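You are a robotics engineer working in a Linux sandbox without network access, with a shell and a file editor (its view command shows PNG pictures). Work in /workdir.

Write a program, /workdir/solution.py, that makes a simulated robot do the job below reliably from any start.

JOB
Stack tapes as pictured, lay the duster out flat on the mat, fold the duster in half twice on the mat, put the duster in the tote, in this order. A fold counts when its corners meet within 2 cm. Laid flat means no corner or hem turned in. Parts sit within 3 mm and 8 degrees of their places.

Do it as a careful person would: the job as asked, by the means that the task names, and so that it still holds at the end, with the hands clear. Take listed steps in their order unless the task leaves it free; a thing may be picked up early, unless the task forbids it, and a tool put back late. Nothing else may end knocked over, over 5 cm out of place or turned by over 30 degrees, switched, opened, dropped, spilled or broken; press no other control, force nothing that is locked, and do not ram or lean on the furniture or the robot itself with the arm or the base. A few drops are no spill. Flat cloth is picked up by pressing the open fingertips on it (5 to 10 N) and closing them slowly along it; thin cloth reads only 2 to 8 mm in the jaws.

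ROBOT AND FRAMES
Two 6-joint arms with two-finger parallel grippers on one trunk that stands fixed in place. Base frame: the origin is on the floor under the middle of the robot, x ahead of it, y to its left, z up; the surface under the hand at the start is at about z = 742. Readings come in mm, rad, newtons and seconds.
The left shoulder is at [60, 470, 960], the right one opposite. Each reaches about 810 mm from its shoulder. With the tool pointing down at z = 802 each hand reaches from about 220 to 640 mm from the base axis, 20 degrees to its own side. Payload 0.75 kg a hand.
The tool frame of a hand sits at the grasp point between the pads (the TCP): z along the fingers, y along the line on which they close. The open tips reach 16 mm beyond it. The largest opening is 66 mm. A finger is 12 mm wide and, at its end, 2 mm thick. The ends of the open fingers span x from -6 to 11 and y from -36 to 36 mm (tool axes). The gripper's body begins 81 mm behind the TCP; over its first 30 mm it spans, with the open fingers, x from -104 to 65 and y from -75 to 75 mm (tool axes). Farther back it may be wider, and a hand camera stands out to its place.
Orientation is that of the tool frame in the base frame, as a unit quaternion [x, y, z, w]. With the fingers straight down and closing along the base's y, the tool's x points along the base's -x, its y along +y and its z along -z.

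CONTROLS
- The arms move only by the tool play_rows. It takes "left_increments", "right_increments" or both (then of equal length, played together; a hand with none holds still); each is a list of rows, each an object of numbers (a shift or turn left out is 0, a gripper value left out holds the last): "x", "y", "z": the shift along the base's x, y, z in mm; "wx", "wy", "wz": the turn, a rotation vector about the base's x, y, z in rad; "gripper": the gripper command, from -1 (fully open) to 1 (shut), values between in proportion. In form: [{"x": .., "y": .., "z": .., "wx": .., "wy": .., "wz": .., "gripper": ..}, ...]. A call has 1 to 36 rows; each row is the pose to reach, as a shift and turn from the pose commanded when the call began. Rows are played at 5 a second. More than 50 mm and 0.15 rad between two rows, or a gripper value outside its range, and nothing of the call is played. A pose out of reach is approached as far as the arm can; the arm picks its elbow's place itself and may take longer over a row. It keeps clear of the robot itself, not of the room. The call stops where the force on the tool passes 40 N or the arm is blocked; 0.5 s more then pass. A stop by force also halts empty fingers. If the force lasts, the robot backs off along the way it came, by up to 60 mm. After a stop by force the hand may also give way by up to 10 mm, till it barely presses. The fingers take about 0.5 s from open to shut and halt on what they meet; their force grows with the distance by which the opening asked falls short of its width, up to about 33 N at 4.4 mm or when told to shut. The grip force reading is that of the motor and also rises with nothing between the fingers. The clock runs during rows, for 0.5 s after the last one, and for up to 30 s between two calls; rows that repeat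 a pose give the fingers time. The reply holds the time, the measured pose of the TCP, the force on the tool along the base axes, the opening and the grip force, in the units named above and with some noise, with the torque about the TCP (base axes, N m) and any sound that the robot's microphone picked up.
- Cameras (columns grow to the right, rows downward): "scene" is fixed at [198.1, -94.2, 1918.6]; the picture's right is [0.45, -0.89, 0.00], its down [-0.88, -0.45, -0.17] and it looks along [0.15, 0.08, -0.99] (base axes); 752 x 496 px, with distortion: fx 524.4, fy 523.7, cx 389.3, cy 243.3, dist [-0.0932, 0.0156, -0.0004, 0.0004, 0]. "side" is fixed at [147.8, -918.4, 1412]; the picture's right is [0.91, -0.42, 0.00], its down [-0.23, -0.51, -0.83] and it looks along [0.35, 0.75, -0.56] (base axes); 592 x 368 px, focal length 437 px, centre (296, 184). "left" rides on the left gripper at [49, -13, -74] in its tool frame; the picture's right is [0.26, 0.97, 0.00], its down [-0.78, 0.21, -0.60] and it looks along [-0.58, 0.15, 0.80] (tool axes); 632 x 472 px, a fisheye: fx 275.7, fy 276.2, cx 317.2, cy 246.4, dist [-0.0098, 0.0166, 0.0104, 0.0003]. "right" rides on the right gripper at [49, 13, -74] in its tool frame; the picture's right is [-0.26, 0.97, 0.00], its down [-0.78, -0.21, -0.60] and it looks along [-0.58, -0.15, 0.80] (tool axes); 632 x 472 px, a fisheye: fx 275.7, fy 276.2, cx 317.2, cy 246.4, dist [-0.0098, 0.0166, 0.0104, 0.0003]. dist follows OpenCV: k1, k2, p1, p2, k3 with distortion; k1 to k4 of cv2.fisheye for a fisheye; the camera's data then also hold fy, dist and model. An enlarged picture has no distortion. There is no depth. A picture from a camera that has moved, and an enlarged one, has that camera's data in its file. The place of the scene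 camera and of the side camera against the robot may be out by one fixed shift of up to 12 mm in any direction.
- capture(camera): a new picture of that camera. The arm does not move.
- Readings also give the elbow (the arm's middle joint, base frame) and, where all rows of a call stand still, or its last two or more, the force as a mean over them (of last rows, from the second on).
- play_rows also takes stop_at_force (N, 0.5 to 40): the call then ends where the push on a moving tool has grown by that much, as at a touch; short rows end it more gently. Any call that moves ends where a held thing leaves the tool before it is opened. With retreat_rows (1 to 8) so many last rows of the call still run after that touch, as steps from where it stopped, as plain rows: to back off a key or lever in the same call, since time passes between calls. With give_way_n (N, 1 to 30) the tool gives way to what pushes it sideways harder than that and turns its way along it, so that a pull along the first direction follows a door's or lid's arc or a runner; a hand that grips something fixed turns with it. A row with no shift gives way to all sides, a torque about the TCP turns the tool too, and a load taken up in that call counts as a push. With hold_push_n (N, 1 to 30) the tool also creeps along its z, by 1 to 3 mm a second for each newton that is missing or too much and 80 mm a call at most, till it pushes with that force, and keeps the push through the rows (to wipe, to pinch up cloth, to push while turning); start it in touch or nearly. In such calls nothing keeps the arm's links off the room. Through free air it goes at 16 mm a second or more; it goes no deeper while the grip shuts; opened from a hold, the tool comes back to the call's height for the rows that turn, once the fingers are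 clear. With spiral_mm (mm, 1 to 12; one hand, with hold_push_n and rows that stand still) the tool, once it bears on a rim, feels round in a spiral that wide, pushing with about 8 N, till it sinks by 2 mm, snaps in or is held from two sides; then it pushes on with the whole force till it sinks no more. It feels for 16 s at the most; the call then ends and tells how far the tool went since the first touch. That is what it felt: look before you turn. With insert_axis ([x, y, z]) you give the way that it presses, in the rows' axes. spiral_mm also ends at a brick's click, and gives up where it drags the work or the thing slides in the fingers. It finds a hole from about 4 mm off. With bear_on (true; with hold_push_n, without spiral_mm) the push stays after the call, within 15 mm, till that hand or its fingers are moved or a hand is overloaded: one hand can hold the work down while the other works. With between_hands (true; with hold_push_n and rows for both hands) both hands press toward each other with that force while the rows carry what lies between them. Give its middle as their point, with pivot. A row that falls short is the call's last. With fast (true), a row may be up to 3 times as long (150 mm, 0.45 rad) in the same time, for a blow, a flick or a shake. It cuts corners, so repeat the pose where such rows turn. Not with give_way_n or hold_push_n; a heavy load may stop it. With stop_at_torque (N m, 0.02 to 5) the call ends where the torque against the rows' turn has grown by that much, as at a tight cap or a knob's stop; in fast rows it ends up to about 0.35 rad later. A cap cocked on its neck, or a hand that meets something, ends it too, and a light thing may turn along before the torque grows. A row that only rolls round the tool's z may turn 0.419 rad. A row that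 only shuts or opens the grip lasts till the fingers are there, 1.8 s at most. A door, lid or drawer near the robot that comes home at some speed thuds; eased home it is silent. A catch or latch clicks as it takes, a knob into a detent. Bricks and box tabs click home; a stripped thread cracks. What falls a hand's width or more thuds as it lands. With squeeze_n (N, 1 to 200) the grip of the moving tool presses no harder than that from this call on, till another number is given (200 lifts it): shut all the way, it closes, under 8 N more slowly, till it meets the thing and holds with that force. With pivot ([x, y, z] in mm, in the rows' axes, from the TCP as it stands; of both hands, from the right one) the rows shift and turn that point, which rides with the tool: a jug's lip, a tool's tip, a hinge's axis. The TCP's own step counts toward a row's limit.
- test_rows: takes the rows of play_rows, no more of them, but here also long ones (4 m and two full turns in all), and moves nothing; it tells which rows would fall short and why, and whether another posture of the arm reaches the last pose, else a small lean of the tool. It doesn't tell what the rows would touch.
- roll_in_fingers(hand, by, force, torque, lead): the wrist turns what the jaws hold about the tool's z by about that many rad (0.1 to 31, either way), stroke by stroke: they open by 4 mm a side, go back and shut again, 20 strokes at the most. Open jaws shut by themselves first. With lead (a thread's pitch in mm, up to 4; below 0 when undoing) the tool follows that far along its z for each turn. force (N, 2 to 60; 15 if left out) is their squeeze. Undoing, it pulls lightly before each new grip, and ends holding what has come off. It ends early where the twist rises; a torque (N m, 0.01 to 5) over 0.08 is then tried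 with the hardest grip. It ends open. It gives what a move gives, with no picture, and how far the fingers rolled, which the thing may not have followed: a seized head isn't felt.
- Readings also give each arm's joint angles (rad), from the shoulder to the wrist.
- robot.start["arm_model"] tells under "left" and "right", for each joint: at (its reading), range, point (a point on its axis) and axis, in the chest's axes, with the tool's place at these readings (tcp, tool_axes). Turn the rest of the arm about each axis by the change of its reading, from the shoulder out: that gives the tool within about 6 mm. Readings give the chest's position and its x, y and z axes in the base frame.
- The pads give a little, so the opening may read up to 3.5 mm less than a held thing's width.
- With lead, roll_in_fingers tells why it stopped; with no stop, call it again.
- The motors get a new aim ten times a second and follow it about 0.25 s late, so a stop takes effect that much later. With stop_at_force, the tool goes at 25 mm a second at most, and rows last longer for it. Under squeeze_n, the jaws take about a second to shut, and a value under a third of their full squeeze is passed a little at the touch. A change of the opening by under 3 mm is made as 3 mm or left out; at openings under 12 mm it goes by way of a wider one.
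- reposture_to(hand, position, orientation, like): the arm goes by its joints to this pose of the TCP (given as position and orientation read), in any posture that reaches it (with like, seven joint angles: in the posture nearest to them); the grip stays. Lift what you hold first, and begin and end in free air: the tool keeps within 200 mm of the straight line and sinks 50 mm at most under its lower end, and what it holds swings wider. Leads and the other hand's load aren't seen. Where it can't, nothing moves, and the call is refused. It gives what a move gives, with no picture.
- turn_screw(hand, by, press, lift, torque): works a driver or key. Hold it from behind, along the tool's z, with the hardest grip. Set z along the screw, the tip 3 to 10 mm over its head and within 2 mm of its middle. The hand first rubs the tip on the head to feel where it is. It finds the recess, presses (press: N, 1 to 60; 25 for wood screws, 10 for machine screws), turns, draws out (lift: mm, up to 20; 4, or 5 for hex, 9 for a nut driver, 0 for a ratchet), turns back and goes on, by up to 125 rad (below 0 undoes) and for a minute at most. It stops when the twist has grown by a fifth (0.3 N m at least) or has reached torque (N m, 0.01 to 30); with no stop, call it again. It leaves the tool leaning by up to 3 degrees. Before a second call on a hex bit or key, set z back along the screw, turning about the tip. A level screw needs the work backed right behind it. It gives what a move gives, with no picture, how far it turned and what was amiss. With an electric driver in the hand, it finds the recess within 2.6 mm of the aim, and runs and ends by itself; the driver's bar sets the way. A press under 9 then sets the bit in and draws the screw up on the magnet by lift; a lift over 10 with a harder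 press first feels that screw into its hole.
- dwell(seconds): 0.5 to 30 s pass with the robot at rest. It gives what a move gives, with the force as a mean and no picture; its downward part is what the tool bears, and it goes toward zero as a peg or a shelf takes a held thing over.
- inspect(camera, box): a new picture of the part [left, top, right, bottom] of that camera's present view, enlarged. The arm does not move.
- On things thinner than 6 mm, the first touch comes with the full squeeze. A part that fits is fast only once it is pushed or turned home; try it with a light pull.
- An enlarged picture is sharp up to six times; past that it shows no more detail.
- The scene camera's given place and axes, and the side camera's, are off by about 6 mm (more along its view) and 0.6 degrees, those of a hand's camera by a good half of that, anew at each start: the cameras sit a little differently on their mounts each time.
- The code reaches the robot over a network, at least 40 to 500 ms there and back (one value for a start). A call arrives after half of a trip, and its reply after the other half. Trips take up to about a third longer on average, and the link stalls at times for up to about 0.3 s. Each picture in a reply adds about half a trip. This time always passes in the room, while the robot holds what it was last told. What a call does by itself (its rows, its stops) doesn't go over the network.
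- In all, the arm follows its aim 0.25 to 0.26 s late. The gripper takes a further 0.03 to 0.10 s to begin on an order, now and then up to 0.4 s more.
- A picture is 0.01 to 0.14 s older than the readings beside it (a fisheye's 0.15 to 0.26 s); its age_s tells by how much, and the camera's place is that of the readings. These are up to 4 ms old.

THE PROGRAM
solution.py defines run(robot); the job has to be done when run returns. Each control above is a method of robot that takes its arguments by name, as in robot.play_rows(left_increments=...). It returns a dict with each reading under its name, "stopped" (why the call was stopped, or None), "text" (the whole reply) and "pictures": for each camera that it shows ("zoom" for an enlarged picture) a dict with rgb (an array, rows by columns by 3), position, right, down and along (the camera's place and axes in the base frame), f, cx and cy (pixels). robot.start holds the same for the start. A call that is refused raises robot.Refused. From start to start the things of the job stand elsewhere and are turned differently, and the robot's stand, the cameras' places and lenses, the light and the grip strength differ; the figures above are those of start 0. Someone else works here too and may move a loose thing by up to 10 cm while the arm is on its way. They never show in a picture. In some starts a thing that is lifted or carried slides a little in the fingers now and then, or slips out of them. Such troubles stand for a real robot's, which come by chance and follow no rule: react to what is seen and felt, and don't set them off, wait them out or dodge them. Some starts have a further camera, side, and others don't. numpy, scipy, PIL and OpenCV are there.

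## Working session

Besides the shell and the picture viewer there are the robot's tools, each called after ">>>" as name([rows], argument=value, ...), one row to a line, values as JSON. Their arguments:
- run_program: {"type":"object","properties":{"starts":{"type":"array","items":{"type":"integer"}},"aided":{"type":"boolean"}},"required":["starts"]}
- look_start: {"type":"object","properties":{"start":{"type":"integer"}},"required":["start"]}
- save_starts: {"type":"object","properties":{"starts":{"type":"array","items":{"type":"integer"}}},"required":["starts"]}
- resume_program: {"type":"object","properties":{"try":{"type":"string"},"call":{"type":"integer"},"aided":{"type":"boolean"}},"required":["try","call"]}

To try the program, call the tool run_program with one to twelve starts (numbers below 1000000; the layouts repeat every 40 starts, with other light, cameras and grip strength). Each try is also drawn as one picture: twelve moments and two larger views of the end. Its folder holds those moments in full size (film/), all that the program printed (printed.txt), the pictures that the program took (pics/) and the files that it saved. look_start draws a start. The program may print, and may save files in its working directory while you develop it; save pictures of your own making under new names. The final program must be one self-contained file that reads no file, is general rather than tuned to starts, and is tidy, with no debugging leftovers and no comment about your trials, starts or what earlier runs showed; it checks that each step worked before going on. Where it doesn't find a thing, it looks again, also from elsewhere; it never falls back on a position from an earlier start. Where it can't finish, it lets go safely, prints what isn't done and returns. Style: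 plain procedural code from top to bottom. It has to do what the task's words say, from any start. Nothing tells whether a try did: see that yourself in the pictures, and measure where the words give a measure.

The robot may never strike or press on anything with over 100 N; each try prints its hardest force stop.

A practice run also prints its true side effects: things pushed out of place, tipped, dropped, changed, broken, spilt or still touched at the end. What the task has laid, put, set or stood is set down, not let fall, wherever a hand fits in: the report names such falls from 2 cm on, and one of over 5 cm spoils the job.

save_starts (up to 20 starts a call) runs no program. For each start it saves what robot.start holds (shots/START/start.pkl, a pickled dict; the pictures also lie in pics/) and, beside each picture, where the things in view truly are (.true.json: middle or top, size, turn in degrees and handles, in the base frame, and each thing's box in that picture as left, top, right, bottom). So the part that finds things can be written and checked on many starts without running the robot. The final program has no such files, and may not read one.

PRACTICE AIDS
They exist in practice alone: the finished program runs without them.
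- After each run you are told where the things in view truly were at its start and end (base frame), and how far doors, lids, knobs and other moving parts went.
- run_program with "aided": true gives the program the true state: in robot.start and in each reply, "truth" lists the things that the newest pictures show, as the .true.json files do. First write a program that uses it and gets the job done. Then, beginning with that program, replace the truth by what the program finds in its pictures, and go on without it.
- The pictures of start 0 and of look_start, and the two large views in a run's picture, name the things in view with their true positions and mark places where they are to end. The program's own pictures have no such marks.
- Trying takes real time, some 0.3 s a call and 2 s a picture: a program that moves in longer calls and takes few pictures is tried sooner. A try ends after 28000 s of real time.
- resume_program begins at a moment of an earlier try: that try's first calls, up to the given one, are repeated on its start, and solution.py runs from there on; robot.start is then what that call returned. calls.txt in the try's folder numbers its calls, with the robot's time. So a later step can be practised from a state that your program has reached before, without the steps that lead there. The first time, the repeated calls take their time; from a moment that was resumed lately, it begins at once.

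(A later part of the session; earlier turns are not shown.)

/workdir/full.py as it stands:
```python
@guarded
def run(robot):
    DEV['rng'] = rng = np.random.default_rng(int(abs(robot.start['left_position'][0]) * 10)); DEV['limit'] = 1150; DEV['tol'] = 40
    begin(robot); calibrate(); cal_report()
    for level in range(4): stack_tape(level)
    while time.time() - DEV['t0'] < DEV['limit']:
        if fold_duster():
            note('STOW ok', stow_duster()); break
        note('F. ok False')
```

```bash
cd /workdir && wc -l src/*.py full.py && cat src/a_head.py src/b_geom.py src/c_arm.py
```

```text
    45 src/a_head.py
   173 src/b_geom.py
   221 src/c_arm.py
   186 src/d_calib.py
   113 src/dev.py
   350 src/e_tapes.py
   178 src/f_cloth.py
   267 src/g_grip.py
   218 src/h_spread.py
   305 src/i_fold.py
    50 src/j_job.py
     9 full.py
  2115 total
"""Stack four tape rolls on the tote's peg, spread the duster, fold it twice and put it in the tote.

Lengths are mm, angles rad. A pose is a pair (position, rotation matrix). The mat is the common
reference: the scene camera and both arms are calibrated against its edges, and all places below
are in that frame unless they are called "read" (as the motors report them).
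"""
import cv2
import numpy as np
from scipy.ndimage import gaussian_filter1d, map_coordinates
from scipy.optimize import least_squares, minimize
from scipy.spatial.transform import Rotation

HANDS = ("left", "right")
OTHER = {"left": "right", "right": "left"}
SIDE = {"left": 1.0, "right": -1.0}
UP = np.array([0.0, 0.0, 1.0])

TABLE_Z, MAT_Z = 740.0, 742.0
MAT_HALF = np.array([180.0, 190.0])
TOTE_HALF, TOTE_FLOOR_Z, TOTE_RIM_Z = np.array([160.0, 115.0]), 744.0, 765.0
COMPARTMENT_X = 45.0                    # the middle of the tote's free compartment, along its long side
PEG_OFFSET, PEG_TOP_Z, PEG_TOP_RADIUS = 116.0, 824.0, 11.3
TAPE_ORDER = ("black", "red", "green", "yellow")        # from the bottom up, as the leaflet pictures it
TAPE_RADIUS, TAPE_HEIGHT, CORE_RADIUS = 29.0, 19.0, 17.6
DUSTER_SIDE, TWILL_PITCH = 316.0, 13.7  # the pitch of the weave's diagonal ribs is taken along a hem
UPPER_ARM, FOREARM, WRIST_TO_TCP = 305.9, 300.0, 199.7
OPENING = 66.0
BODY_FRONT_X, BODY_TOP_Z = 175.0, 835.0
GRIPPER_HULL = np.array([(x, side * y, z) for side in (-1, 1) for x, y, z in
                         ((65, 78, -81), (-20, 78, -81), (-109, 35, -81), (75, 20, -70), (10, 55, -55), (60, 60, -150))])
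GRIP_MARGIN = 8.0                       # how far outside the cloth's edge the outer finger lands
HEM_SPAN, PLEAT_SPAN = 28.0, 60.0       # the narrow opening stands a hem up uncreased; the wide one takes a stiff pleat
INSET = 30                              # a hem is held this far from its corner, which a grip would leave curled
TAB = 12.0                              # how far a held edge falls beyond the fingers when they let go
HANG = 302.0                            # how much of the duster hangs below a held hem
FOLD_SKEW = 0.6                         # how far the folded duster's long side is turned from straight ahead
TIP = np.array([5.0, 0.0, 16.0])        # midway between the fingertips, in the tool frame

state = {}


class Unfinished(Exception):
    """A step cannot be completed."""


# ---------------------------------------------------------------- geometry

def unit(v):
    v = np.asarray(v, float)
    return v / np.maximum(np.linalg.norm(v, axis=-1, keepdims=True), 1e-9)


def norm(v):
    return np.linalg.norm(v, axis=-1)


def turn(rotvec):
    return cv2.Rodrigues(np.asarray(rotvec, float))[0]


def turn_between(start, end):
    return Rotation.from_matrix(end @ start.T).as_rotvec()


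def wrap(angle, period=2 * np.pi):
    return (angle + period / 2) % period - period / 2


def bearing(v):
    return np.arctan2(v[1], v[0])


def heading(yaw):
    return np.array([np.cos(yaw), np.sin(yaw)])


def across(v):
    """The plane vector turned a quarter turn to the left."""
    return np.array([-v[1], v[0]])


def at(xy, z):
    return np.array([xy[0], xy[1], z], float)


def tool(yaw, lean=0.0, toward=None):
    """Fingers pointing down and closing across the bearing yaw, then leaned toward a bearing (yaw if none)."""
    upright = np.column_stack([at(-heading(yaw), 0), at(across(heading(yaw)), 0), -UP])
    return turn(at(-lean * across(heading(yaw if toward is None else toward)), 0)) @ upright


def tilt_of(rotation):
    """The rotation vector by which a tool leans from pointing straight down."""
    axis = np.cross(-UP, rotation[:, 2])
    return unit(axis) * np.arctan2(norm(axis), -rotation[2, 2])


def yaw_of(rotation):
    """The yaw of a tool rotation once its lean is taken out."""
    return bearing(-(turn(-tilt_of(rotation)) @ rotation)[:2, 0])


def tip_pose(point, rotation):
    """The tool pose that has its fingertips at point."""
    return np.asarray(point, float) - rotation @ TIP, rotation


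def line(start, end, count):
    return list(np.linspace(start, end, count + 1)[1:])


def blend(start, end, share):
    return (start[0] + share * (end[0] - start[0]),
            turn(share * turn_between(start[1], end[1])) @ start[1])


# ---------------------------------------------------------------- cameras

def given_pose(pic):
    u, _, v = np.linalg.svd(np.column_stack([pic["right"], pic["down"], pic["along"]]))
    return np.array(pic["position"], float), u @ v


def project(pic, points, pose=None):
    """Pixels at which points appear."""
    place, axes = pose or pic["pose"]
    x, y, z = ((np.atleast_2d(points) - place) @ axes).T
    if pic.get("model") == "fisheye":
        radius = np.maximum(np.hypot(x, y), 1e-9)
        angle = np.arctan2(radius, z)
        scale = angle * np.polyval(np.r_[pic["dist"][::-1], 1], angle ** 2) / radius
        x, y = x * scale, y * scale
    else:
        x, y = x / np.maximum(z, 1), y / np.maximum(z, 1)
        if "dist" in pic:
            k1, k2, p1, p2, k3 = pic["dist"]
            r2 = np.minimum(x * x + y * y, 2.0)
            scale = 1 + r2 * (k1 + r2 * (k2 + r2 * k3))
            x, y = (x * scale + 2 * p1 * x * y + p2 * (r2 + 2 * x * x),
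                    y * scale + 2 * p2 * x * y + p1 * (r2 + 2 * y * y))
    return np.column_stack([pic["f"] * x + pic["cx"], pic.get("fy", pic["f"]) * y + pic["cy"]])


def sample(image, pixels):
    """Values of a one-channel image at pixels (..., 2); NaN outside it."""
    return map_coordinates(image, [pixels[..., 1], pixels[..., 0]], order=1, cval=np.nan)


def smooth(image, sigma):
    return cv2.GaussianBlur(image.astype(np.float32), (0, 0), sigma)


def plan_view(pic, middle, half, z, step):
    """The picture redrawn on the level z: rows run along x, columns along y, step mm a pixel.

    Returns the colours (negative where the picture ends) and the place of pixel (0, 0)."""
    half = np.broadcast_to(half, 2)
    origin = np.asarray(middle, float)[:2] - half
    x, y = np.meshgrid(*[origin[i] + step * np.arange(int(2 * half[i] / step) + 1) for i in (0, 1)], indexing="ij")
    pixels = project(pic, np.column_stack([x.ravel(), y.ravel(), np.full(x.size, z)]))
    pixels = pixels.reshape(*x.shape, 2).astype(np.float32)
    colours = cv2.remap(pic["rgb"].astype(np.float32), pixels, None, cv2.INTER_LINEAR, borderValue=(-1, -1, -1))
    return colours, origin


def edge_normals(pic, points, tangents, outward, pose):
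    """Pixels of points on an edge and the picture's unit normals there, pointing outward."""
    pixels = project(pic, points, pose)
    along = unit(project(pic, points + 0.1 * tangents, pose) - pixels)
    normals = np.column_stack([along[:, 1], -along[:, 0]])
    sense = np.sign(((project(pic, points + 0.1 * outward, pose) - pixels) * normals).sum(1))
    return pixels, normals * sense[:, None]


def strongest_steps(pixels, normals, width, strength):
    """Where, within width pixels along each normal, strength(lines of pixels) peaks, and how high."""
    offsets = np.arange(-width - 3, width + 3.01, 0.5)
    score = np.nan_to_num(strength(pixels[:, None] + offsets[None, :, None] * normals[:, None]))
    best = np.clip(score.argmax(1), 1, score.shape[1] - 2)
    before, peak, after = (score[np.arange(len(best)), best + i] for i in (-1, 0, 1))
    shift = np.clip(0.5 * (before - after) / np.minimum(before - 2 * peak + after, -1e-6), -1, 1)
    return pixels + (offsets[6:-6][best] + 0.5 * shift)[:, None] * normals, peak


def rise(values):
    """The growth over one pixel along the lines that strongest_steps samples."""
    return values[:, 7:-5] - values[:, 5:-7]


def edge_misfit(pic, edge, pose):
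    points, pixels, normals = edge
    return ((project(pic, points, pose) - pixels) * normals).sum(1)


def look(camera):
    """A new picture, with the camera's calibrated pose under "pose"."""
    pic = dict(state["robot"].capture(camera=camera)["pictures"][camera])
    if camera in HANDS:
        pic["given"], pic["read"] = given_pose(pic), read_pose(camera)
        pic["joints"] = joint_axes(camera, pic["read"])
        pic["pose"] = hand_camera_pose(pic, state["errors"][camera])
    else:
        pic["pose"] = state.get("scene_pose") or given_pose(pic)
    return pic


def look_closely(middle, radius):
    """An enlarged scene picture of all that lies within radius of the point middle."""
    scene = state["scene"]
    ring = [middle + at(radius * heading(a), 0) for a in np.linspace(0, 2 * np.pi, 16)]
    pixels = project(scene, np.array(ring))
    size = scene["rgb"].shape[1::-1]
    box = np.r_[np.clip(pixels.min(0), 0, size), np.clip(pixels.max(0), 0, size)]
    pic = dict(state["robot"].inspect(camera="scene", box=[int(v) for v in box])["pictures"]["zoom"])
    pic["pose"] = state["scene_pose"]
    return pic


# ---------------------------------------------------------------- the arms

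def read_pose(hand):
    reading = state["reading"]
    return (np.array(reading[hand + "_position"], float),
            Rotation.from_quat(reading[hand + "_orientation"]).as_matrix())


def grip_width(hand):
    return state["reading"][hand + "_grip_width"]


def upper_arm_angles(hand, pose):
    """Wrist place from the shoulder and the upper arm's angle over the level, elbow up."""
    wrist = pose[0] - WRIST_TO_TCP * pose[1][:, 2] - state["shoulder"][hand]
    span = norm(wrist)
    bend = np.arccos(np.clip((UPPER_ARM ** 2 + span ** 2 - FOREARM ** 2) / (2 * UPPER_ARM * span), -1, 1))
    return wrist, np.arcsin(wrist[2] / span) + bend


def joint_axes(hand, pose):
    """A point on each joint's axis and the axis, from the shoulder out."""
    shoulder = state["shoulder"][hand]
    wrist, slope = upper_arm_angles(hand, pose)
    out = unit(wrist[:2])
    level = at(across(out), 0)
    elbow = UPPER_ARM * at(np.cos(slope) * out, np.sin(slope))
    forearm = unit(wrist - elbow)
    pitch = unit(np.cross(forearm, pose[1][:, 2]) + 0.01 * level)
    return [(shoulder, UP), (shoulder, level), (shoulder + elbow, level), (shoulder + wrist, forearm),
            (shoulder + wrist, pitch * np.sign(pitch @ level)), (shoulder + wrist, pose[1][:, 2])]


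def arm_error(joints, errors):
    """The rigid move (rotation, shift) from where the hand is read to where it is.

    errors: six joint offsets, the turn and shift of the arm's foot, the shift and turn of the camera."""
    rotation, shift = np.eye(3), np.zeros(3)
    turns = [(point, axis * angle) for (point, axis), angle in zip(joints, errors[:6])]
    for point, rotvec in turns[::-1] + [(joints[0][0], errors[6:9])]:
        step = turn(rotvec)
        rotation, shift = step @ rotation, step @ (shift - point) + point
    return rotation, shift + errors[9:12]


def mounted(pose, errors):
    return pose[0] + pose[1] @ errors[12:15], pose[1] @ turn(errors[15:18])


def hand_camera_pose(pic, errors):
    rotation, shift = arm_error(pic["joints"], errors)
    place, axes = mounted(pic["given"], errors)
    return rotation @ place + shift, rotation @ axes


def where(hand):
    """The hand's true pose."""
    pose = read_pose(hand)
    rotation, shift = arm_error(joint_axes(hand, pose), state["errors"][hand])
    return rotation @ pose[0] + shift, rotation @ pose[1]


def tip(hand):
    place, rotation = where(hand)
    return place + rotation @ TIP


def as_read(hand, pose):
    """What the motors read when the hand is truly at pose."""
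    guess = pose
    for _ in range(2):
        rotation, shift = arm_error(joint_axes(hand, guess), state["errors"][hand])
        guess = rotation.T @ (pose[0] - shift), rotation.T @ pose[1]
    return guess


def in_reach(hand, pose, spare=0.0):
    wrist, slope = upper_arm_angles(hand, as_read(hand, pose))
    return 170 < norm(wrist[:2]) and norm(wrist) < 588 - spare and slope > 0.19


def outward(hand, point):
    """The bearing of point from the hand's shoulder."""
    return bearing(np.asarray(point)[:2] - state["shoulder"][hand][:2])


def least_lean(hand, point, yaw, toward=None, most=0.8, spare=0.0):
    """The smallest lean with which the fingertips reach point, or None."""
    for lean in np.arange(0, most + 0.01, 0.04):
        if in_reach(hand, tip_pose(point, tool(yaw, lean, toward)), spare):
            return lean
    return None


def leaning(hand, point, rotation):
    """The pose with the fingertips at point in this rotation, leaned outward as far as it takes to reach."""
    axis = at(-across(heading(outward(hand, point))), 0)
    for lean in np.arange(0, 1.3, 0.04):
        pose = tip_pose(point, turn(lean * axis) @ rotation)
        if in_reach(hand, pose, 4):
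            break
    return pose


def reaching(hand, point, yaw=None, lean=0.0):
    """The pose with the fingertips at point that leans outward by lean, or by as much more as it takes."""
    toward = outward(hand, point)
    return leaning(hand, point, tool(toward if yaw is None else yaw, lean, toward))


# ---------------------------------------------------------------- moving

def grip_value(width):
    return float(np.clip(1 - 2 * width / OPENING, -1, 1))


def bent(hand, pose):
    """The read pose, drawn in where it would stretch the elbow straight."""
    wrist = upper_arm_angles(hand, pose)[0]
    return pose[0] - max(0.0, norm(wrist) - 597) * unit(wrist), pose[1]


def play(paths, widths=None, **options):
    """Play the paths (hand: one true pose a row). widths: hand: opening, one for all rows or one a row."""
    count = len(next(iter(paths.values())))
    rows = []
    for index in range(count):
        last = rows[-1][1] if rows else state["aim"]
        poses = {hand: bent(hand, as_read(hand, path[index])) for hand, path in paths.items()}
        parts = 1 + int(max(max(norm(poses[hand][0] - last[hand][0]) / 49, norm(turn_between(last[hand][1], poses[hand][1])) / 0.147)
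                            for hand in paths))
        rows += [(index, {hand: blend(last[hand], poses[hand], (part + 1) / parts) for hand in paths}) for part in range(parts)]
    for first in range(0, len(rows), 36):
        arguments = {hand + "_increments": [] for hand in paths}
        for index, poses in rows[first:first + 36]:
            for hand, pose in poses.items():
                place, rotation = state["aim"][hand]
                row = dict(zip(("x", "y", "z", "wx", "wy", "wz"), np.r_[pose[0] - place, turn_between(rotation, pose[1])].tolist()))
                if widths and hand in widths:
                    row["gripper"] = grip_value(np.broadcast_to(widths[hand], count)[index])
                arguments[hand + "_increments"].append(row)
        state["reading"] = state["robot"].play_rows(**arguments, **options)
        stopped = state["reading"]["stopped"] or "out of reach" in state["reading"]["text"]
        for hand in paths:
            state["aim"][hand] = read_pose(hand) if stopped or "hold_push_n" in options else poses[hand]
        if stopped:
            return False
    return True


def aimed(hand):
    """The true pose that the hand was last sent to."""
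    pose = state["aim"][hand]
    rotation, shift = arm_error(joint_axes(hand, pose), state["errors"][hand])
    return rotation @ pose[0] + shift, rotation @ pose[1]


def move(routes, step=35.0, rest=0, widths=None, **options):
    """Take the hands through their poses (hand: list of poses) together, step mm a row at most.

    The wrist turns the way that keeps it off its end stops."""
    def spelled_out(hand, pose):
        ahead = outward(hand, pose[0])
        return np.r_[pose[0], tilt_of(pose[1]), ahead + wrap(yaw_of(pose[1]) - ahead)]

    paths = {hand: [spelled_out(hand, aimed(hand))] for hand in routes}
    for leg in range(max(len(route) for route in routes.values())):
        ends = {hand: spelled_out(hand, route[min(leg, len(route) - 1)]) for hand, route in routes.items()}
        ways = [ends[hand] - paths[hand][-1] for hand in routes]
        count = int(max(max(norm(way[:3]) / step, norm(way[3:]) / 0.12) for way in ways)) + 1
        for hand in routes:
            paths[hand] += line(paths[hand][-1], ends[hand], count)
    return play({hand: [(row[:3], turn(row[3:6]) @ tool(row[6])) for row in path[1:] + path[-1:] * rest]
                 for hand, path in paths.items()}, widths, **options)


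def trust_reading(hand, share=1.0):
    """Take the hand's present lag behind its command as lasting, so that the next move makes up for it."""
    state["aim"][hand] = blend(state["aim"][hand], read_pose(hand), share)


def settle(poses, tolerance=1.5, height_tolerance=4.0, tries=4):
    """Correct the hands (hand: pose) until friction leaves them close to these poses."""
    for _ in range(tries):
        off = {hand: where(hand)[0] - pose[0] for hand, pose in poses.items()}
        late = [hand for hand in poses if norm(off[hand][:2]) > tolerance or abs(off[hand][2]) > height_tolerance]
        if not late:
            break
        for hand in late:
            trust_reading(hand)
        move({hand: [poses[hand]] for hand in late}, rest=1)


def set_grip(widths, rows=2, **options):
    return play({hand: [aimed(hand)] * rows for hand in widths}, widths, **options)


def raised(pose, height):
    return pose[0] + height * UP, pose[1]


def parked(hand):
    """A pose beside the work, out of the scene camera's way."""
    return np.array([300.0, 540.0 * SIDE[hand] - 40, 1000.0]), tool(0.0)


def park(hands=HANDS):
    routes = {}
    for hand in hands:
        place, rotation = aimed(hand)
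        if norm(place - parked(hand)[0]) > 40:
            over = place + rotation @ TIP
            clear = reaching(hand, at(over, max(over[2], 890)), yaw_of(rotation))
            routes[hand] = [clear, parked(hand)]
    close = norm(tip("left") - tip("right")) < 420
    for group in [[hand] for hand in sorted(routes, key=lambda hand: tip(hand)[0])] if close else [list(routes)] * bool(routes):
        move({hand: routes[hand] for hand in group}, step=45, widths={hand: OPENING for hand in group})
        for hand in group:
            trust_reading(hand, 0.7)
```

```bash
cd /workdir && cat src/i_fold.py src/j_job.py full.py
```

```text
# ---------------------------------------------------------------- folding

def corner_in(pic, guess, out, side, z=MAT_Z + 3):
    """Where a picture shows the corner expected at guess, with edges facing out and side, and how much its tip is cut off; or None."""
    outline = cloth_outline(pic, guess - 15 * (out + side), 70, z, 1000)
    if outline is None:
        return None
    local = (outline - guess) @ np.array([out, side]).T
    inside = local[local.sum(1).argmax()] - local
    edges = [local[(abs(inside[:, 1 - i] - 14) < 7) & (inside[:, i] < 25), i] for i in (0, 1)]
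    if min(map(len, edges)) == 0:
        return None
    around = local[norm(inside) < 50]
    return guess + edges[0].max() * out + edges[1].max() * side, (around.max(0).sum() - around.sum(1).max()) / np.sqrt(2)


def hem_yaw(ends):
    """The bearing across a hem with these ends (hand: place), the left hand's end being on the left."""
    return bearing(ends["left"] - ends["right"]) - np.pi / 2


def see_corners(guesses, sense, tolerance, hands=HANDS):
    """Each hand looks at its corner of a hem that faces along its yaw (sense 1) or against it; the corners, or None."""
    way, corners = heading(hem_yaw(guesses)), dict(guesses)
    for hand in hands:
        pic = look(hand)
        found = corner_in(pic, guesses[hand], sense * way, SIDE[hand] * across(way))
        if tolerance > 30: keep_pic('p_' + hand, pic, guess=guesses[hand], way=way)  # DEV
        note('corner', hand, found and ((found[0] - guesses[hand]) @ np.array([way, across(way)]).T, from_mat(found[0]), round(float(found[1]), 1)))  # DEV
        if found is None or norm(found[0] - guesses[hand]) > tolerance:
            return None
        corners[hand], state["cut"][hand] = found
    return corners


def hem_rotation(hand, yaw):
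    """The hand's rotation on a hem: closing across it, and leaning along it so that the wrists keep apart."""
    return tool(yaw - SIDE[hand] * np.pi / 2, state["hem"]["lean"][hand])


def hem_points(corners, ahead):
    """Where the hands hold a hem with these corners, moved ahead along its yaw."""
    way = heading(hem_yaw(corners))
    return {hand: corners[hand] + ahead * way - SIDE[hand] * state["hem"]["inset"][hand] * across(way) for hand in HANDS}


def hem_at(middle, yaw):
    """The corners of the held hem when it has this middle and yaw."""
    return {hand: middle + SIDE[hand] * state["hem"]["length"] / 2 * across(heading(yaw)) for hand in HANDS}


def held_hem():
    """The middle of the held hem and the bearing across it."""
    tips, insets = {hand: tip(hand)[:2] for hand in HANDS}, state["hem"]["inset"]
    yaw = hem_yaw(tips)
    return (tips["left"] + tips["right"] + (insets["left"] - insets["right"]) * across(heading(yaw))) / 2, yaw


def carry_hem(stops, step=18.0, rest=0):
    """Take the held hem through stops (corners, ahead, height); tells whether both hands still have it."""
    move({hand: [leaning(hand, at(hem_points(corners, ahead)[hand], MAT_Z + height), hem_rotation(hand, hem_yaw(corners)))
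                 for corners, ahead, height in stops] for hand in HANDS}, step, rest)
    return holds_cloth(HANDS)


def take_hem(corners, insets, leans, close):
    """Pick up the hem between these corners (hand: xy) with both hands; tells whether they have it.

    close(inward) shuts and lifts the hands, given each one's direction into the cloth."""
    hem = state["hem"] = dict(inset=dict(insets), lean=leans, reach={})
    empty = HANDS

    def grips():
        return {hand: (hem_points(corners, HEM_SPAN / 2 - GRIP_MARGIN)[hand], hem_rotation(hand, hem_yaw(corners))) for hand in empty}

    for _ in range(3):
        corners = hover(grips(), HEM_SPAN) and see_corners(corners, -1, 25, empty)
        if not corners or not touch_down(grips()):
            return False
        corners = see_corners(corners, -1, 7, empty) or corners
        way = heading(hem_yaw(corners))
        hem.setdefault("span", norm(tip("left") - tip("right")))
        for hand in empty:
            hem["inset"][hand] = SIDE[hand] * (corners[hand] - tip(hand)[:2]) @ across(way)
            hem["reach"][hand] = (tip(hand)[:2] - corners[hand]) @ way + HEM_SPAN / 2
        note('hold', {k: {h: round(float(state['hem'][k][h]), 1) for h in HANDS} for k in ('reach', 'inset')}, round(state['hem']['span']))  # DEV
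        close({hand: way for hand in empty})
        empty = [hand for hand in HANDS if not holds_cloth([hand])]
        if not empty:
            hem["length"] = hem["span"] + sum(hem["inset"].values())
            return True
        if len(empty) == 1:
            move({OTHER[empty[0]]: [shifted(OTHER[empty[0]], 0, 12)]}, 12)
    return False


def see_target(guesses, sense, tab):
    """Hold the hem back from the one with corners near guesses, on which it is to lie, and look at these corners."""
    held = carry_hem([(guesses, -(tab + 75) * sense, 78)], rest=2)
    keep_state('mid'); mark_top() if state['hem']['length'] > 250 else 0  # DEV
    return held and see_corners(guesses, sense, 70)


def lay_on(corners, sense, tab, left_share):
    """Bring the held hem down, tab short of the one with these corners, along its yaw (sense 1) or against it.

    left_share is the weight of the left corner against the right one in lining the hems up."""
    yaw = hem_yaw(corners)
    middle = corners["right"] + left_share * (corners["left"] - corners["right"])
    corners = hem_at(middle + (0.5 - left_share) * state["hem"]["length"] * across(heading(yaw)), yaw)
    for distance, height in ((tab + 28, 42), (tab + 11, 25), (tab, 15)):
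        for hand in HANDS:
            trust_reading(hand)
        carry_hem([(corners, -distance * sense, height)], 12, 1)
    for hand in HANDS: note('low', hand, from_mat(tip(hand)), (tip(hand) - at(hem_points(corners, -tab * sense)[hand], MAT_Z + 15)) @ turn(hem_yaw(corners) * UP), grip_width(hand))  # DEV
    keep_state('low')  # DEV
    return holds_cloth(HANDS)


def near_end(outline):
    """The two corners (hand: xy) of the outline's side that faces the robot."""
    corners = fit_box(outline)
    right, left = sorted(corners[np.argsort(from_mat(corners)[:, 0])[:2]], key=lambda corner: corner[1])
    return dict(left=left, right=right)


def open_hand():
    """The hand on whose side the folded duster's open edges lie: the side to which the mat stands."""
    return "left" if state["mat"][0][1] > 0 else "right"


def fold_place():
    """The middle of the first fold's open hem and the bearing across it: askew, so that both hands reach it steeply."""
    side = SIDE[open_hand()]
    far_y = side * min(side * on_mat(0, side * (MAT_HALF[1] - 15))[1], 245)
    near = np.array([on_mat(nearest(), 0)[0], far_y - side * DUSTER_SIDE * np.sin(FOLD_SKEW)])
    return near + DUSTER_SIDE / 2 * heading(side * FOLD_SKEW), side * (FOLD_SKEW - np.pi / 2)


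def take_near_hem(outline):
    """Pick up the flat duster's near hem; tells whether both hands have it."""
    inset = DEV.get('inset', 18)
    return take_hem(near_end(outline), dict(left=inset, right=inset), dict(left=0.0, right=0.0), pinch_up)


def hang_up(goal, yaw, ahead):
    """Lift the duster by the held hem till it hangs free, ahead of goal along yaw; tells whether the hands still have it."""
    start, start_yaw = held_hem()
    return carry_hem([(hem_at(start + share ** 2 * (goal - start), start_yaw + share ** 2 * (yaw - start_yaw)), ahead * share ** 2,
                       (HANG + 22) * min(1, 0.15 + 1.15 * share)) for share in np.linspace(0.15, 1, 7)], 30, 5)


def carry_by_stages(corners, stages, step, trust):
    """Take the held hem through stages of stops (ahead of corners, height), making up for the arms' lag before each."""
    for stops in stages:
        for hand in HANDS:
            trust_reading(hand, trust)
        if not carry_hem([(corners, ahead, height) for ahead, height in stops], step, 1):
            return False
    return True


def respread(outline):
    """Hang the nearly flat duster up by its near hem and trail it down again."""
    goal, yaw, far = on_mat(nearest() - 2, np.clip(-state["mat"][0][1], -12, 12)), state["mat"][1], DUSTER_SIDE + 30
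    stages = ((far - 10, HANG + 8), (far - 120, HANG - 25), (TAB + 30, 34)), ((TAB + 5, 14),)
    if not (take_near_hem(outline) and hang_up(goal, yaw, far) and carry_by_stages(hem_at(goal, yaw), stages, 20, 0.7)):
        return give_up()
    release()


def trail_lower_half(goal, yaw):
    """Hang the duster up and trail half of it down, its hem's middle aimed at goal; the corners of that hem, or None."""
    half, guesses = DUSTER_SIDE / 2, hem_at(goal, yaw)
    stops = ((-68, HANG + 8), (60, HANG - 28), (95, HANG - 45), (half + 10, HANG - half))
    if not (hang_up(goal, yaw, -80) and carry_by_stages(guesses, [stops], 18, 0.5)):
        return None
    for hand in HANDS:
        trust_reading(hand, 0.5)
    return see_target(guesses, -1, TAB + 10)


def fold_once(outline):
    """Hang the flat duster up by its near hem, turn it and lay it down doubled over, the crease toward the tote.

    Returns the corners of the lower half."""
    if not take_near_hem(outline):
        return give_up()
    goal, yaw = fold_place()
    for _ in range(3):
        corners = trail_lower_half(goal, yaw)
        if not holds_cloth(HANDS):
            return give_up()
        if corners and max(state["cut"].values()) < 14 and norm(corners["left"] - corners["right"]) > DUSTER_SIDE - 24:
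            break
        note('RELAND')  # DEV
    if not corners:
        return give_up()
    yaw = hem_yaw(corners)
    top = hem_at((corners["left"] + corners["right"]) / 2 + DEV.get('shear', 6) * SIDE[open_hand()] * across(heading(yaw)), yaw)
    near = OTHER[open_hand()]
    state["hem"]["lean"][near] = least_lean(near, at(hem_points(top, 10)[near], MAT_Z), yaw - SIDE[near] * np.pi / 2, spare=20) or 0.0
    if not lay_on(top, -1, DEV.get('tab1', TAB + 4), 0.5):
        return give_up()
    f1_report('low')  # DEV
    release()
    return corners


def layer_left_behind(hand, way):
    """Whether the hand's camera shows cloth on the mat behind the edge that it holds, which is moving along way."""
    pic = look(hand)
    colours, _ = plan_view(pic, tip(hand)[:2] - 50 * way, 12, MAT_Z + 2, 1.0)
    keep_pic('p_behind', pic, tip=tip(hand), way=way); note('behind %.2f' % (yellowness(colours) > 0.3).mean())  # DEV
    return (yellowness(colours) > 0.3).mean() > 0.3


def draw_nearer(start, yaw):
    """Draw the oblong by its end, which lay at start, until both hands reach over its other end; the corners expected there, or None."""
    for length in range(int(DUSTER_SIDE), 0, -10):
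        guesses = hem_at(start + length * heading(yaw), yaw)
        if all(in_reach(hand, tip_pose(at(point, MAT_Z + 15), hem_rotation(hand, yaw)), 15) for hand, point in hem_points(guesses, -45).items()):
            break
    room = min(point[0] - BODY_FRONT_X - 90 for point in hem_points(guesses, 0).values()) / np.cos(yaw)
    back = np.clip(room, 190, DEV.get('back', 250))
    height = np.interp(back, (190, 220, 250), (170, 143, 105))
    note('draw', length, 'back', back)  # DEV
    if not carry_hem([(guesses, (60 - length - back) / 2, 0.7 * height), (guesses, -back, height)], rest=1):
        return None
    held_report('drawn')  # DEV
    for hand in HANDS:
        trust_reading(hand, 0.5)
    return carry_hem([(guesses, -165, min(145, height + 20))]) and guesses


def fold_again(outline):
    """Draw the oblong nearer by its near end, then turn that end over onto the other; the corners below, or False."""
    first, second, ends = open_hand(), OTHER[open_hand()], near_end(outline)
    inset = DEV.get('inset2', 12); lean = 0.52 + (inset - 28) * 0.0055
    if not take_hem(ends, {first: inset, second: 8}, {first: lean - 0.04, second: lean + 0.04}, sweep_up):
        return give_up()
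    keep_state('held'); held_report('held'); snap(first, 'held', (170, 90, 490, 330))  # DEV
    start = (ends["left"] + ends["right"]) / 2
    yaw = bearing(fit_box(outline).mean(0) - start)
    carry_hem([(hem_at(start, yaw), 85, 50)], rest=1)
    if layer_left_behind(first, heading(yaw)):
        carry_hem([(hem_at(start, yaw), 20, 15)], rest=1)
        return give_up()
    tab = state["hem"]["reach"][first] + DEV.get('tab', -1)
    guesses = draw_nearer(start, yaw)
    corners = guesses and see_target(guesses, 1, tab)
    aside = DEV.get('aside', 3) * SIDE[first] * across(heading(yaw))
    if not corners or not lay_on({hand: corners[hand] + aside for hand in HANDS}, 1, tab, float(first == "left")):
        return give_up()
    held_report('low'); f2_report('low'); snap(first, 'low', (170, 90, 490, 330))  # DEV
    release()
    return corners


def is_folded(outline, length):
    """Whether the outline is a neat oblong of this length and half the duster's width."""
    corners = fit_box(outline)
    gaps, stray = box_misfit(outline, corners)
    excess = np.sort(sides_of(corners)) - np.repeat([DUSTER_SIDE / 2, length], 2)
    note('folded? open %.3f' % openness(outline), 'sides', sides_of(corners), 'gaps', gaps, 'stray %.1f' % stray, 'at', from_mat(corners).round().tolist())  # DEV
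    return -20 < excess.min() and excess.max() < 20 and stray < 20


# ---------------------------------------------------------------- into the tote

def put_in_tote(outline):
    """Sweep up the folded duster's last crease and trail the duster into the tote over its rim, which combs the hems flat."""
    ends = near_end(outline)
    yaw = hem_yaw(ends)
    plan = plan_grip("right", outline, ((ends["left"] + ends["right"]) / 2 + 10 * heading(yaw), yaw, 0.05), PLEAT_SPAN / 2 - GRIP_MARGIN)
    if not plan or not take({"right": plan}, PLEAT_SPAN):
        return give_up(["right"])
    keep_state('held'); f2_report('held')  # DEV
    free, start = DUSTER_SIDE / 2 - PLEAT_SPAN + 22, tip("right")[:2]
    lift = [at(start + 25 * heading(yaw), MAT_Z + free - 34), at(start + 50 * heading(yaw), MAT_Z + free + 45)]
    sense, yaws = np.sign(np.sin(hand_yaw("right") - yaw)), {"right": state["tote"][1]}
    DEV['sense'] = sense  # DEV
    if not (carry({"right": lift}, {"right": hand_yaw("right")}, 20)
            and carry({"right": line(tip("right"), at(tote_point(COMPARTMENT_X, -165 * sense), MAT_Z + free + 45), 5)}, yaws, 20, 3)):
        return give_up(["right"])
    for stops in (((-160, free + 8), (-105, free), (-70, free - 20), (-40, free - 48)), ((-10, 48), (20, 30)), ((38, 14),)):
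        trust_reading("right", 0.7)
        carry({"right": [at(tote_point(COMPARTMENT_X, y * sense), TOTE_FLOOR_Z + height) for y, height in stops]}, yaws, 12, 1)
    held = holds_cloth(["right"])
    release(["right"])
    return held


def take_from_tote(outline):
    """Lift the duster out of the tote and put it back on the mat."""
    place = tote_point(COMPARTMENT_X, 0)
    inside = outline[(abs((outline - place) @ np.array([heading(state["tote"][1]), across(heading(state["tote"][1]))]).T) < 110).all(1)]
    if len(inside) > 100:
        place = inside.mean(0)
        if take({"right": (0, place, reaching("right", at(place, MAT_Z - 12))[1], heading(0))}):
            goal = at(on_mat(nearest() + 70, 0), MAT_Z + 12)
            carry({"right": [tip("right") + 260 * UP, goal + 270 * UP, goal]}, {"right": outward("right", goal)})
        give_up(["right"])


# ---------------------------------------------------------------- the job

def corner_miss(outline, below, towards, hem, layers):
    """How far the top layer's corner lies from the one below; where it does not show, how far the outline's does."""
    top = top_corner(outline, towards, hem, MAT_Z + 1 + 2 * layers)
    miss = (outline[(outline @ heading(towards)).argmax()] if top is None else top) - below
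    note('REP seen', top is not None, (fold_axes() @ miss).round())  # DEV
    return norm(miss)


def fold_duster():
    """Lay the duster flat and fold it twice; tells whether its corners meet."""
    outline = lay_flat()
    note_weave(outline)
    tc('FLAT')  # DEV
    below = fold_once(outline)
    outline = see_duster()[1]
    f1_report('F1') if 'top' in DEV else 0  # DEV
    if not below or not is_folded(outline, DUSTER_SIDE):
        return False
    if max(corner_miss(outline, below[hand], hem_yaw(below) + SIDE[hand] * 0.75 * np.pi, "near", 2) for hand in HANDS) > DEV.get('tol', 20):
        return False
    for _ in range(3):
        below = fold_again(outline)
        outline = see_duster()[1]
        if below or not is_folded(outline, DUSTER_SIDE):
            break
    f2_report('F2')  # DEV
    return (below and is_folded(outline, DUSTER_SIDE / 2)
            and corner_miss(outline, below[open_hand()], hem_yaw(below) + SIDE[open_hand()] * np.pi / 4, "far", 4) <= DEV.get('tol', 20))


def from_compartment(points):
    """Places in the axes of the tote, counted from the middle of its free compartment."""
    way = heading(state["tote"][1])
    return (points - tote_point(COMPARTMENT_X, 0)) @ np.array([way, across(way)]).T


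def stow_duster():
    """Put the folded duster in the tote; tells whether it lies there, still folded."""
    for attempt in range(4):
        see_tote()
        outline = see_duster()[1]
        inside, neat = abs(from_compartment(outline)).max() < TOTE_HALF[1] + 3, is_folded(outline, DUSTER_SIDE / 2)
        if inside: f2_report('END'); [top_corner(outline, bearing(np.array([1, SIDE[open_hand()]]) @ fold_axes(true_corners())), 'far', MAT_Z + 11)]  # DEV
        if inside or not neat or overhang(outline.mean(0)) > 0 or attempt == 3:
            return inside and neat
        put_in_tote(outline)


@guarded
def run(robot):
    DEV['rng'] = rng = np.random.default_rng(int(abs(robot.start['left_position'][0]) * 10)); DEV['limit'] = 1150; DEV['tol'] = 40
    begin(robot); calibrate(); cal_report()
    for level in range(4): stack_tape(level)
    while time.time() - DEV['t0'] < DEV['limit']:
        if fold_duster():
            note('STOW ok', stow_duster()); break
        note('F. ok False')
```

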